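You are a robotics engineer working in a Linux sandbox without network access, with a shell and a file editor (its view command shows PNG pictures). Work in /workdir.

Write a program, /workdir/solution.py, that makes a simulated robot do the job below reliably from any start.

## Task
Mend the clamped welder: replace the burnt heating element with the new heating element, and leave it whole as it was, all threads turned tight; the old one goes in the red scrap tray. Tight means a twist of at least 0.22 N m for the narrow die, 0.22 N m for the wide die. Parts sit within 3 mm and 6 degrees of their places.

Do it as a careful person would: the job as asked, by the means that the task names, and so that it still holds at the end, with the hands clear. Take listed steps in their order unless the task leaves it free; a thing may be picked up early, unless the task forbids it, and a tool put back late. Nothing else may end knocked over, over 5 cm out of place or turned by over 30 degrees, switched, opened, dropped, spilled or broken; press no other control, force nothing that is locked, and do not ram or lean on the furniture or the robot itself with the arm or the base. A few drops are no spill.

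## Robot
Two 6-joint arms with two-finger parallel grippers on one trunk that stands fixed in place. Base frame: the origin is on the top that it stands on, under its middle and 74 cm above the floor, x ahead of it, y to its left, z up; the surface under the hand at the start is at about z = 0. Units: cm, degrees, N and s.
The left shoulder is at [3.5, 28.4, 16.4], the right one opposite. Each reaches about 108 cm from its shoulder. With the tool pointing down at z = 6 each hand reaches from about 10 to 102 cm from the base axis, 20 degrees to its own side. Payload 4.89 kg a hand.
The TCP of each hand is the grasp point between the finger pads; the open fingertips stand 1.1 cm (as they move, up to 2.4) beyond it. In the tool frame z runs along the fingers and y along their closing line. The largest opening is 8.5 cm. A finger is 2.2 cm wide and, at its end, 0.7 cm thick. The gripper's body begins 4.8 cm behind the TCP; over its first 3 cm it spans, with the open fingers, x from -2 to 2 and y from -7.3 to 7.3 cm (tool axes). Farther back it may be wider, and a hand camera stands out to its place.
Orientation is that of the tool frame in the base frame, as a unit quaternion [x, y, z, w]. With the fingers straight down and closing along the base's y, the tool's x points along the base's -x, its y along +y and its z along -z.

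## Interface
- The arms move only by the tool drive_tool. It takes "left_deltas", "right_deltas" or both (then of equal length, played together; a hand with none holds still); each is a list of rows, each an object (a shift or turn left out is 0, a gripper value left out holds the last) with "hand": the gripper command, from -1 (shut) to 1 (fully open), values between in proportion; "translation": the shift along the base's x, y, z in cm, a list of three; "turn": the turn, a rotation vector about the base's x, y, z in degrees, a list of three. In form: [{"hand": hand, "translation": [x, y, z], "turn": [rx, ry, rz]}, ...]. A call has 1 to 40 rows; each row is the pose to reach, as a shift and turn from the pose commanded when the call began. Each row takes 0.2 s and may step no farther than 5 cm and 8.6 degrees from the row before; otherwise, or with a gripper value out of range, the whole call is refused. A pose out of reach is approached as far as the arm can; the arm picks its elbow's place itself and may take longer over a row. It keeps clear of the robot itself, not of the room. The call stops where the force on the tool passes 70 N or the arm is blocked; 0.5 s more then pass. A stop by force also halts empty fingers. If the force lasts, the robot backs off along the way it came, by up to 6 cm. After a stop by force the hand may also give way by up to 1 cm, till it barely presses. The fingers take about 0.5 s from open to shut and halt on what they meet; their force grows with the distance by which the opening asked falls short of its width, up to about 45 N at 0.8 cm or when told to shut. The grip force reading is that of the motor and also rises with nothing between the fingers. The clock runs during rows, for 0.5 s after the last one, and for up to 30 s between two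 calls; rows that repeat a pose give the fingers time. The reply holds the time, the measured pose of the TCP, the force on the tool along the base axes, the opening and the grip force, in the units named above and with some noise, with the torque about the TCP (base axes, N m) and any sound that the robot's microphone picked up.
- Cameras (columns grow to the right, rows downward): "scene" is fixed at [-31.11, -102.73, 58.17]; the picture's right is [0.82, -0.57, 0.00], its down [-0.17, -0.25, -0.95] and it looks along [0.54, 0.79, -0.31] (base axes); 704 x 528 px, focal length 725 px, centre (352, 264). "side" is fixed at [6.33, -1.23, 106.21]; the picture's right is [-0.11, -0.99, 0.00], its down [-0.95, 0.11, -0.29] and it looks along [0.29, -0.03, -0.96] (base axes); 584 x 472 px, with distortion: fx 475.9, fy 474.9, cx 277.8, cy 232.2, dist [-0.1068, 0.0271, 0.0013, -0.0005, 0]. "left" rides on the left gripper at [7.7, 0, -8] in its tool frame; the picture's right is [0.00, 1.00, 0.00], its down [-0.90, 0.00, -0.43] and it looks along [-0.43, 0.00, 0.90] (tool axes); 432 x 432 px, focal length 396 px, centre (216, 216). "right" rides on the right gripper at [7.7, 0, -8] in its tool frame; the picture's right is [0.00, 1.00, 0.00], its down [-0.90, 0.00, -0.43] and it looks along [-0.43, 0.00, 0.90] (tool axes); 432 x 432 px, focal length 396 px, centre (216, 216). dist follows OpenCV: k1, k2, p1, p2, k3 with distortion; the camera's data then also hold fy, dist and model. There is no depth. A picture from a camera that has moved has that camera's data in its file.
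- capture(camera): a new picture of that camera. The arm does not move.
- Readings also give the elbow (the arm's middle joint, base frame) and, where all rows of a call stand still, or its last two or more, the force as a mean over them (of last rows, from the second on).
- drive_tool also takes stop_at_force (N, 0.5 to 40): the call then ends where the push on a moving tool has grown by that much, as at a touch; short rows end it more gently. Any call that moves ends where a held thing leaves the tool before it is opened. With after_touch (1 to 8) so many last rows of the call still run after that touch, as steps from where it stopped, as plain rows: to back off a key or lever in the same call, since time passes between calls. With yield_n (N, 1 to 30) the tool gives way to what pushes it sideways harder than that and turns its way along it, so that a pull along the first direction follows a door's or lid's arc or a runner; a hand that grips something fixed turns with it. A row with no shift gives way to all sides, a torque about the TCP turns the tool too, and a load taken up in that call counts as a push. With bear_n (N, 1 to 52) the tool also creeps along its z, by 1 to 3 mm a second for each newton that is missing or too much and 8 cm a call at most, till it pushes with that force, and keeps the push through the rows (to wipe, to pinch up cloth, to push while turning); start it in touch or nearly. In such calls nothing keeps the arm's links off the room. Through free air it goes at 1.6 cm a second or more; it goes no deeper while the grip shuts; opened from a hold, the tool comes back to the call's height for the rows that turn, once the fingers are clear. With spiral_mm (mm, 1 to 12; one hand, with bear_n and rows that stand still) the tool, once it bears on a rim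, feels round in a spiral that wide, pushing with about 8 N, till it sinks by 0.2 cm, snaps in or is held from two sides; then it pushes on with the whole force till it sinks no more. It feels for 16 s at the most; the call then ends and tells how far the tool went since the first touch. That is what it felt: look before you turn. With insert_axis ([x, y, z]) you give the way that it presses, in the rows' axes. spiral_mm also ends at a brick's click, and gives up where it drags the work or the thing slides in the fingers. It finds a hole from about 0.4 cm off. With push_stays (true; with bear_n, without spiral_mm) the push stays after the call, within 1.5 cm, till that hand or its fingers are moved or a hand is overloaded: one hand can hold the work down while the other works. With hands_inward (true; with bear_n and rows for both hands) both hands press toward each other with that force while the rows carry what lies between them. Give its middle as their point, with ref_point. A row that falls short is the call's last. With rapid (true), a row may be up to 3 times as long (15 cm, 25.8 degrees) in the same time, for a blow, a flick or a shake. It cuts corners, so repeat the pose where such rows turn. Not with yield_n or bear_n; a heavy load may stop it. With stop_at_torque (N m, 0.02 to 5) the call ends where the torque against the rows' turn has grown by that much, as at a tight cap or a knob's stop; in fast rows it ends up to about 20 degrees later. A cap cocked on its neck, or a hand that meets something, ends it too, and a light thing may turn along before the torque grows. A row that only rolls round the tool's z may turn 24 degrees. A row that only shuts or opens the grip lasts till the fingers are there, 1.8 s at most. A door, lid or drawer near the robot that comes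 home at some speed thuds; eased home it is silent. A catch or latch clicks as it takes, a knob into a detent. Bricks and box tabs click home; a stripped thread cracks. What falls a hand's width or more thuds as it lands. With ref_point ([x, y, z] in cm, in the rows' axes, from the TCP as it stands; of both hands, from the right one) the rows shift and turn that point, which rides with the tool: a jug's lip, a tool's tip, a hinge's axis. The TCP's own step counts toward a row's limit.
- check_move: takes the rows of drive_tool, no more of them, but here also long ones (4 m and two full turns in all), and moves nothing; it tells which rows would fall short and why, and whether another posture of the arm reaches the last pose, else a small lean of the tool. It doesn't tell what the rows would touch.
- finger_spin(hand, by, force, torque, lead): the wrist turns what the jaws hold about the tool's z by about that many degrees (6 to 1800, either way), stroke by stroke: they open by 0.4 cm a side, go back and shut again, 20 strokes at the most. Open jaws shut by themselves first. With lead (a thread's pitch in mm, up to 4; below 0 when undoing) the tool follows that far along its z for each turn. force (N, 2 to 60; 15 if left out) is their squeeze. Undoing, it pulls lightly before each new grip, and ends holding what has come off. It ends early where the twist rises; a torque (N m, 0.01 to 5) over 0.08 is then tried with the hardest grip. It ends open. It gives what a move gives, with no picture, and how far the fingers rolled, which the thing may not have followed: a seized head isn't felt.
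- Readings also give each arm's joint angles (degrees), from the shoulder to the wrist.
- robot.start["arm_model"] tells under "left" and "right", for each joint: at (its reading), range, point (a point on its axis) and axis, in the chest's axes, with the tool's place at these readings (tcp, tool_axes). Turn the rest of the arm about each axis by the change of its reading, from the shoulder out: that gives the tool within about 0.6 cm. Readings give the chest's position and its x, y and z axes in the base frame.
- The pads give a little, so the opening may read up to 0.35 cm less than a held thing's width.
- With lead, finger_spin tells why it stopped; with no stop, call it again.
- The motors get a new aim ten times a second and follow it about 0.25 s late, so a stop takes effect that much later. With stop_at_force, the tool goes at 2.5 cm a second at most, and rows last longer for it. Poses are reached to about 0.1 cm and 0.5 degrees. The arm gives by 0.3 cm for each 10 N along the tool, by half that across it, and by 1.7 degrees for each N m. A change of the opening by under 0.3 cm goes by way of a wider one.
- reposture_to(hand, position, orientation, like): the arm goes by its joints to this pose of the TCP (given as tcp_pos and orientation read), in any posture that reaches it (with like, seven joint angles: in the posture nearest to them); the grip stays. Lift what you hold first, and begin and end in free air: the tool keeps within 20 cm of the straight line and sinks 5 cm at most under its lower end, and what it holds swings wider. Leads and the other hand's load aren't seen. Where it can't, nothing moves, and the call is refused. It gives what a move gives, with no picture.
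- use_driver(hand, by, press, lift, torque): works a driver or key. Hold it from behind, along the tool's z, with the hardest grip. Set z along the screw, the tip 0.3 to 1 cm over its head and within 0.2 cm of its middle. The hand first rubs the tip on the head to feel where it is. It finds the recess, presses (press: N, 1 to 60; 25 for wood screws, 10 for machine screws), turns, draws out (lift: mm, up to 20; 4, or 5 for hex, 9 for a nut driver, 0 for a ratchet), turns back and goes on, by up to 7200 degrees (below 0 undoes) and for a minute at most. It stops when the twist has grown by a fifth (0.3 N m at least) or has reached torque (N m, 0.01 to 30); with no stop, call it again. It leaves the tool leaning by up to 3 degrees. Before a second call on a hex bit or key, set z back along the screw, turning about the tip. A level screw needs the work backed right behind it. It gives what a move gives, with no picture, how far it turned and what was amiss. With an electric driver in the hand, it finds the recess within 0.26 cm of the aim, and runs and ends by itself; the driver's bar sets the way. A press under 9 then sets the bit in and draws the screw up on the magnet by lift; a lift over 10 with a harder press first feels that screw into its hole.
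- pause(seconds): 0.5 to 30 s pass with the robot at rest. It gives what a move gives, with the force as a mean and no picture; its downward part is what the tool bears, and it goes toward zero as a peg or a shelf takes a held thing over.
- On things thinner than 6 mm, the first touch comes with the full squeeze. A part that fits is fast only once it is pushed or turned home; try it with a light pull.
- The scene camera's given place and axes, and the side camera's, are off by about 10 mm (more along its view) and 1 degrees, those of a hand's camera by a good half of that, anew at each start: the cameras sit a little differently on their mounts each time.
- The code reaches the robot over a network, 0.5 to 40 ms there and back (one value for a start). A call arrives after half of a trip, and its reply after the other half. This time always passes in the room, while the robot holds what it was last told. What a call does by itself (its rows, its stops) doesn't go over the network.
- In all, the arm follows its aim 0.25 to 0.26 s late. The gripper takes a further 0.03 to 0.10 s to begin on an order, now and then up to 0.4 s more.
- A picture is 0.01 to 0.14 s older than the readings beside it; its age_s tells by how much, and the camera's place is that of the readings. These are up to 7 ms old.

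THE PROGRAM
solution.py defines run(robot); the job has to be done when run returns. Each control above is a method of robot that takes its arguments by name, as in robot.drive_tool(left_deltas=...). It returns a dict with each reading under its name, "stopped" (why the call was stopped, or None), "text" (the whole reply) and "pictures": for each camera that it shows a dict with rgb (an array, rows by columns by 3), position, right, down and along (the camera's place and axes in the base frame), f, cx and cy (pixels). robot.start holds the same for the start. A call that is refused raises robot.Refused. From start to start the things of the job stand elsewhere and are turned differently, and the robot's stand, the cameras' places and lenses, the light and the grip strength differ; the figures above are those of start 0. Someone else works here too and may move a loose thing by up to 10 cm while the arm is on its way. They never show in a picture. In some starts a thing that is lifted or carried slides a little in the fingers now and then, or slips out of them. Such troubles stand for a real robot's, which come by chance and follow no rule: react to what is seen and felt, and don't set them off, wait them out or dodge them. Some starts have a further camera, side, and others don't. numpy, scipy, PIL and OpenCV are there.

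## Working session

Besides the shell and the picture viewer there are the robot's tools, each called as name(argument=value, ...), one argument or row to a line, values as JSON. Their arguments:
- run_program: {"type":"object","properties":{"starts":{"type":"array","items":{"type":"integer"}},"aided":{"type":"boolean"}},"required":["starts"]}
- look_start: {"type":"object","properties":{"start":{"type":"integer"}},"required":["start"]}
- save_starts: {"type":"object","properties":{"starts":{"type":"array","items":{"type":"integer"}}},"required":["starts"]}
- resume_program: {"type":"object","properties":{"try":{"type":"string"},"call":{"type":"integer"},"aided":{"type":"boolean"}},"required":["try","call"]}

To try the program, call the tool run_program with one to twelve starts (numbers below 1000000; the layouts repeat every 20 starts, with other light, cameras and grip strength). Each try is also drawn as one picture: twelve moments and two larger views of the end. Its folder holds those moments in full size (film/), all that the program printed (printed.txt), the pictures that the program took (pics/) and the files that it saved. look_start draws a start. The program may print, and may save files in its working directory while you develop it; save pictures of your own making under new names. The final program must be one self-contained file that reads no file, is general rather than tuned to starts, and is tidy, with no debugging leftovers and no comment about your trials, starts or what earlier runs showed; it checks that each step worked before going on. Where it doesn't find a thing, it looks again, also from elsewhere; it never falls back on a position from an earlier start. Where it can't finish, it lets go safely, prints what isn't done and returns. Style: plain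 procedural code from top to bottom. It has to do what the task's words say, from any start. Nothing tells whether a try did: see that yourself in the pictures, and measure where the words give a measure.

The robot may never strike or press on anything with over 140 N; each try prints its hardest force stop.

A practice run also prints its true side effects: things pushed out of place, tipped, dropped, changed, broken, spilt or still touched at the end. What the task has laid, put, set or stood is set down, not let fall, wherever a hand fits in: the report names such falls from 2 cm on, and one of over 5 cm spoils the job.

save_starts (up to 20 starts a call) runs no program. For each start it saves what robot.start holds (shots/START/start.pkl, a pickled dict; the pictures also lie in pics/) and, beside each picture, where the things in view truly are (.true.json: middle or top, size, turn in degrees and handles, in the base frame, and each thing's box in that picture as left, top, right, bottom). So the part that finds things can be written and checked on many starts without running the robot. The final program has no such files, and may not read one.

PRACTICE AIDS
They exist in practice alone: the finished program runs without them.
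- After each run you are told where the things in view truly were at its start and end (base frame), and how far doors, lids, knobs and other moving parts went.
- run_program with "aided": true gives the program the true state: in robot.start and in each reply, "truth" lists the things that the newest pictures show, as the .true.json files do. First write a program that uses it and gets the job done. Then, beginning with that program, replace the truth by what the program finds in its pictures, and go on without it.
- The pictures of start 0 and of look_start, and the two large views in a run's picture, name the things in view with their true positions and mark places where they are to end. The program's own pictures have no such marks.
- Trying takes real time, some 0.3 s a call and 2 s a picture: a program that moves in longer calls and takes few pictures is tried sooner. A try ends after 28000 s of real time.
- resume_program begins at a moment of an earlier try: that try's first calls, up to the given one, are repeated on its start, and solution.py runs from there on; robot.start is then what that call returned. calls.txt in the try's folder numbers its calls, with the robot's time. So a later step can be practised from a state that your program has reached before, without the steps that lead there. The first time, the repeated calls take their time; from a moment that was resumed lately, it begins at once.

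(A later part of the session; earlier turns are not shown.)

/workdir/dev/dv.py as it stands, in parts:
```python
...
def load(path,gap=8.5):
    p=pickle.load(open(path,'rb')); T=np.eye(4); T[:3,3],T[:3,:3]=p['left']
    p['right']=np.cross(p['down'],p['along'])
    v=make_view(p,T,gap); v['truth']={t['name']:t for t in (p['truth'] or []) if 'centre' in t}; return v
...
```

```bash
cd /workdir; cat > dev/t81.py <<'E'
import glob, json, cv2, numpy as np
ims=[]
for d in sorted(glob.glob('/workdir/runs/05[23]_*')):
    ps=sorted(glob.glob(d+'/pics/*_left.png'), key=lambda p:int(p.split('/')[-1].split('_')[0]))
    def pos(p):
        j=json.load(open(p[:-3]+'json')); j=j.get('camera',j) if isinstance(j.get('camera'),dict) else j
        return np.array(j['position']), np.array(j['right'])
    P=[pos(p) for p in ps]
    # pictures straight over the welder's axis with the picture's right along x; the last two are the guard's
    xs=[i for i,(p,r) in enumerate(P) if abs(r[0])>0.999 and p[2]<23 and min(abs(p[0]-x) for x in (28.2,33.2,38.2))<0.6]
    x0=P[xs[0]][0][0]
    xs=[i for i in xs if abs(P[i][0][0]-x0)<1]
    p=ps[xs[-2]]; im=cv2.imread(p)[150:330,126:306]
    ims.append(cv2.putText(cv2.resize(im,(210,210)),d.split('start')[-1],(4,18),0,0.6,(0,255,255),2))
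cv2.imwrite('/tmp/mb.png',np.vstack([np.hstack(ims[i:i+6]) for i in range(0,24,6)]))
E
python3 dev/t81.py; cmp solution.py dev/solution_052.py && echo "solution.py is the validated final file"; grep -h "tight at" runs/05[23]_*/printed.txt | awk '{print $5}' | sort -n | sed -n '1p;$p'; grep -l "slipped out" runs/05[23]_*/printed.txt; grep -l "shifted in" runs/05[23]_*/printed.txt
```

```text
solution.py is the validated final file
0.40
0.65
runs/052_start401/printed.txt
runs/052_start410/printed.txt
runs/053_start8929/printed.txt
runs/052_start411/printed.txt
runs/053_start6814/printed.txt
```

View /tmp/mb.png

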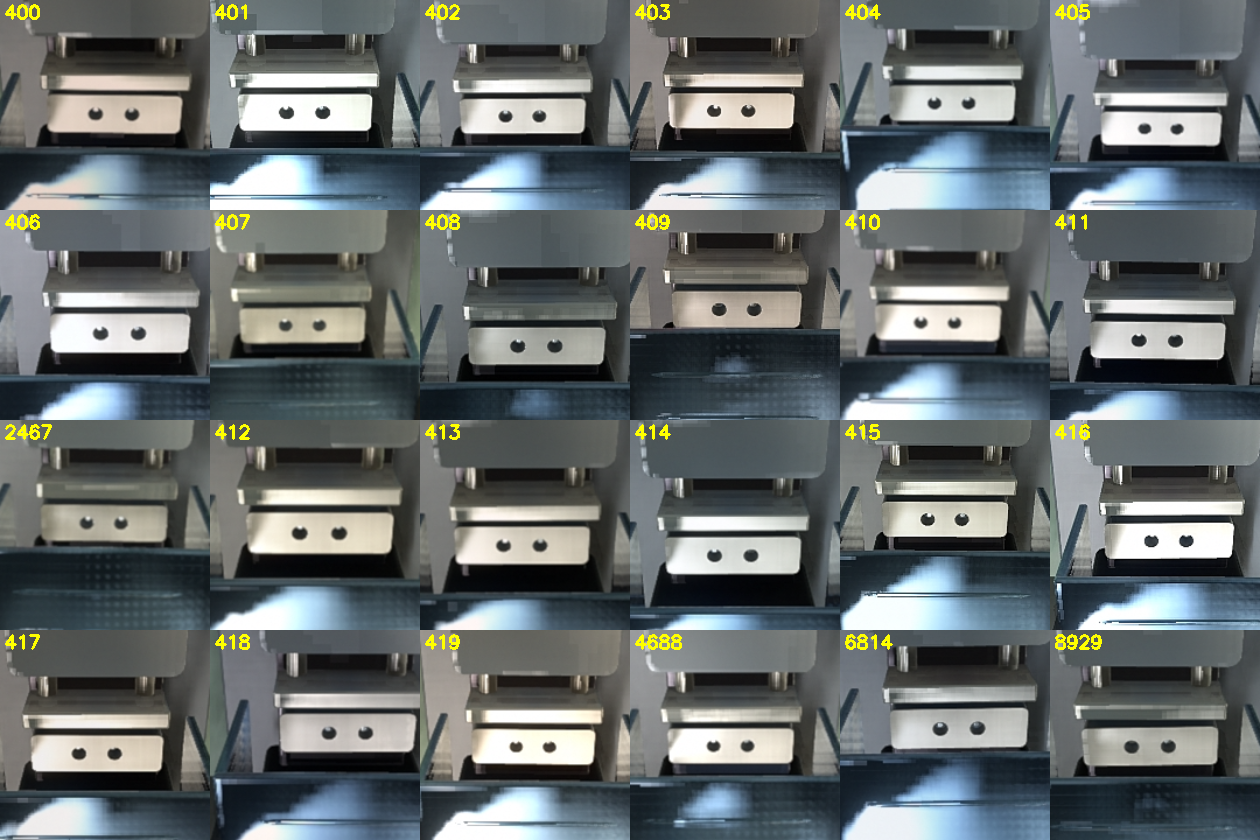

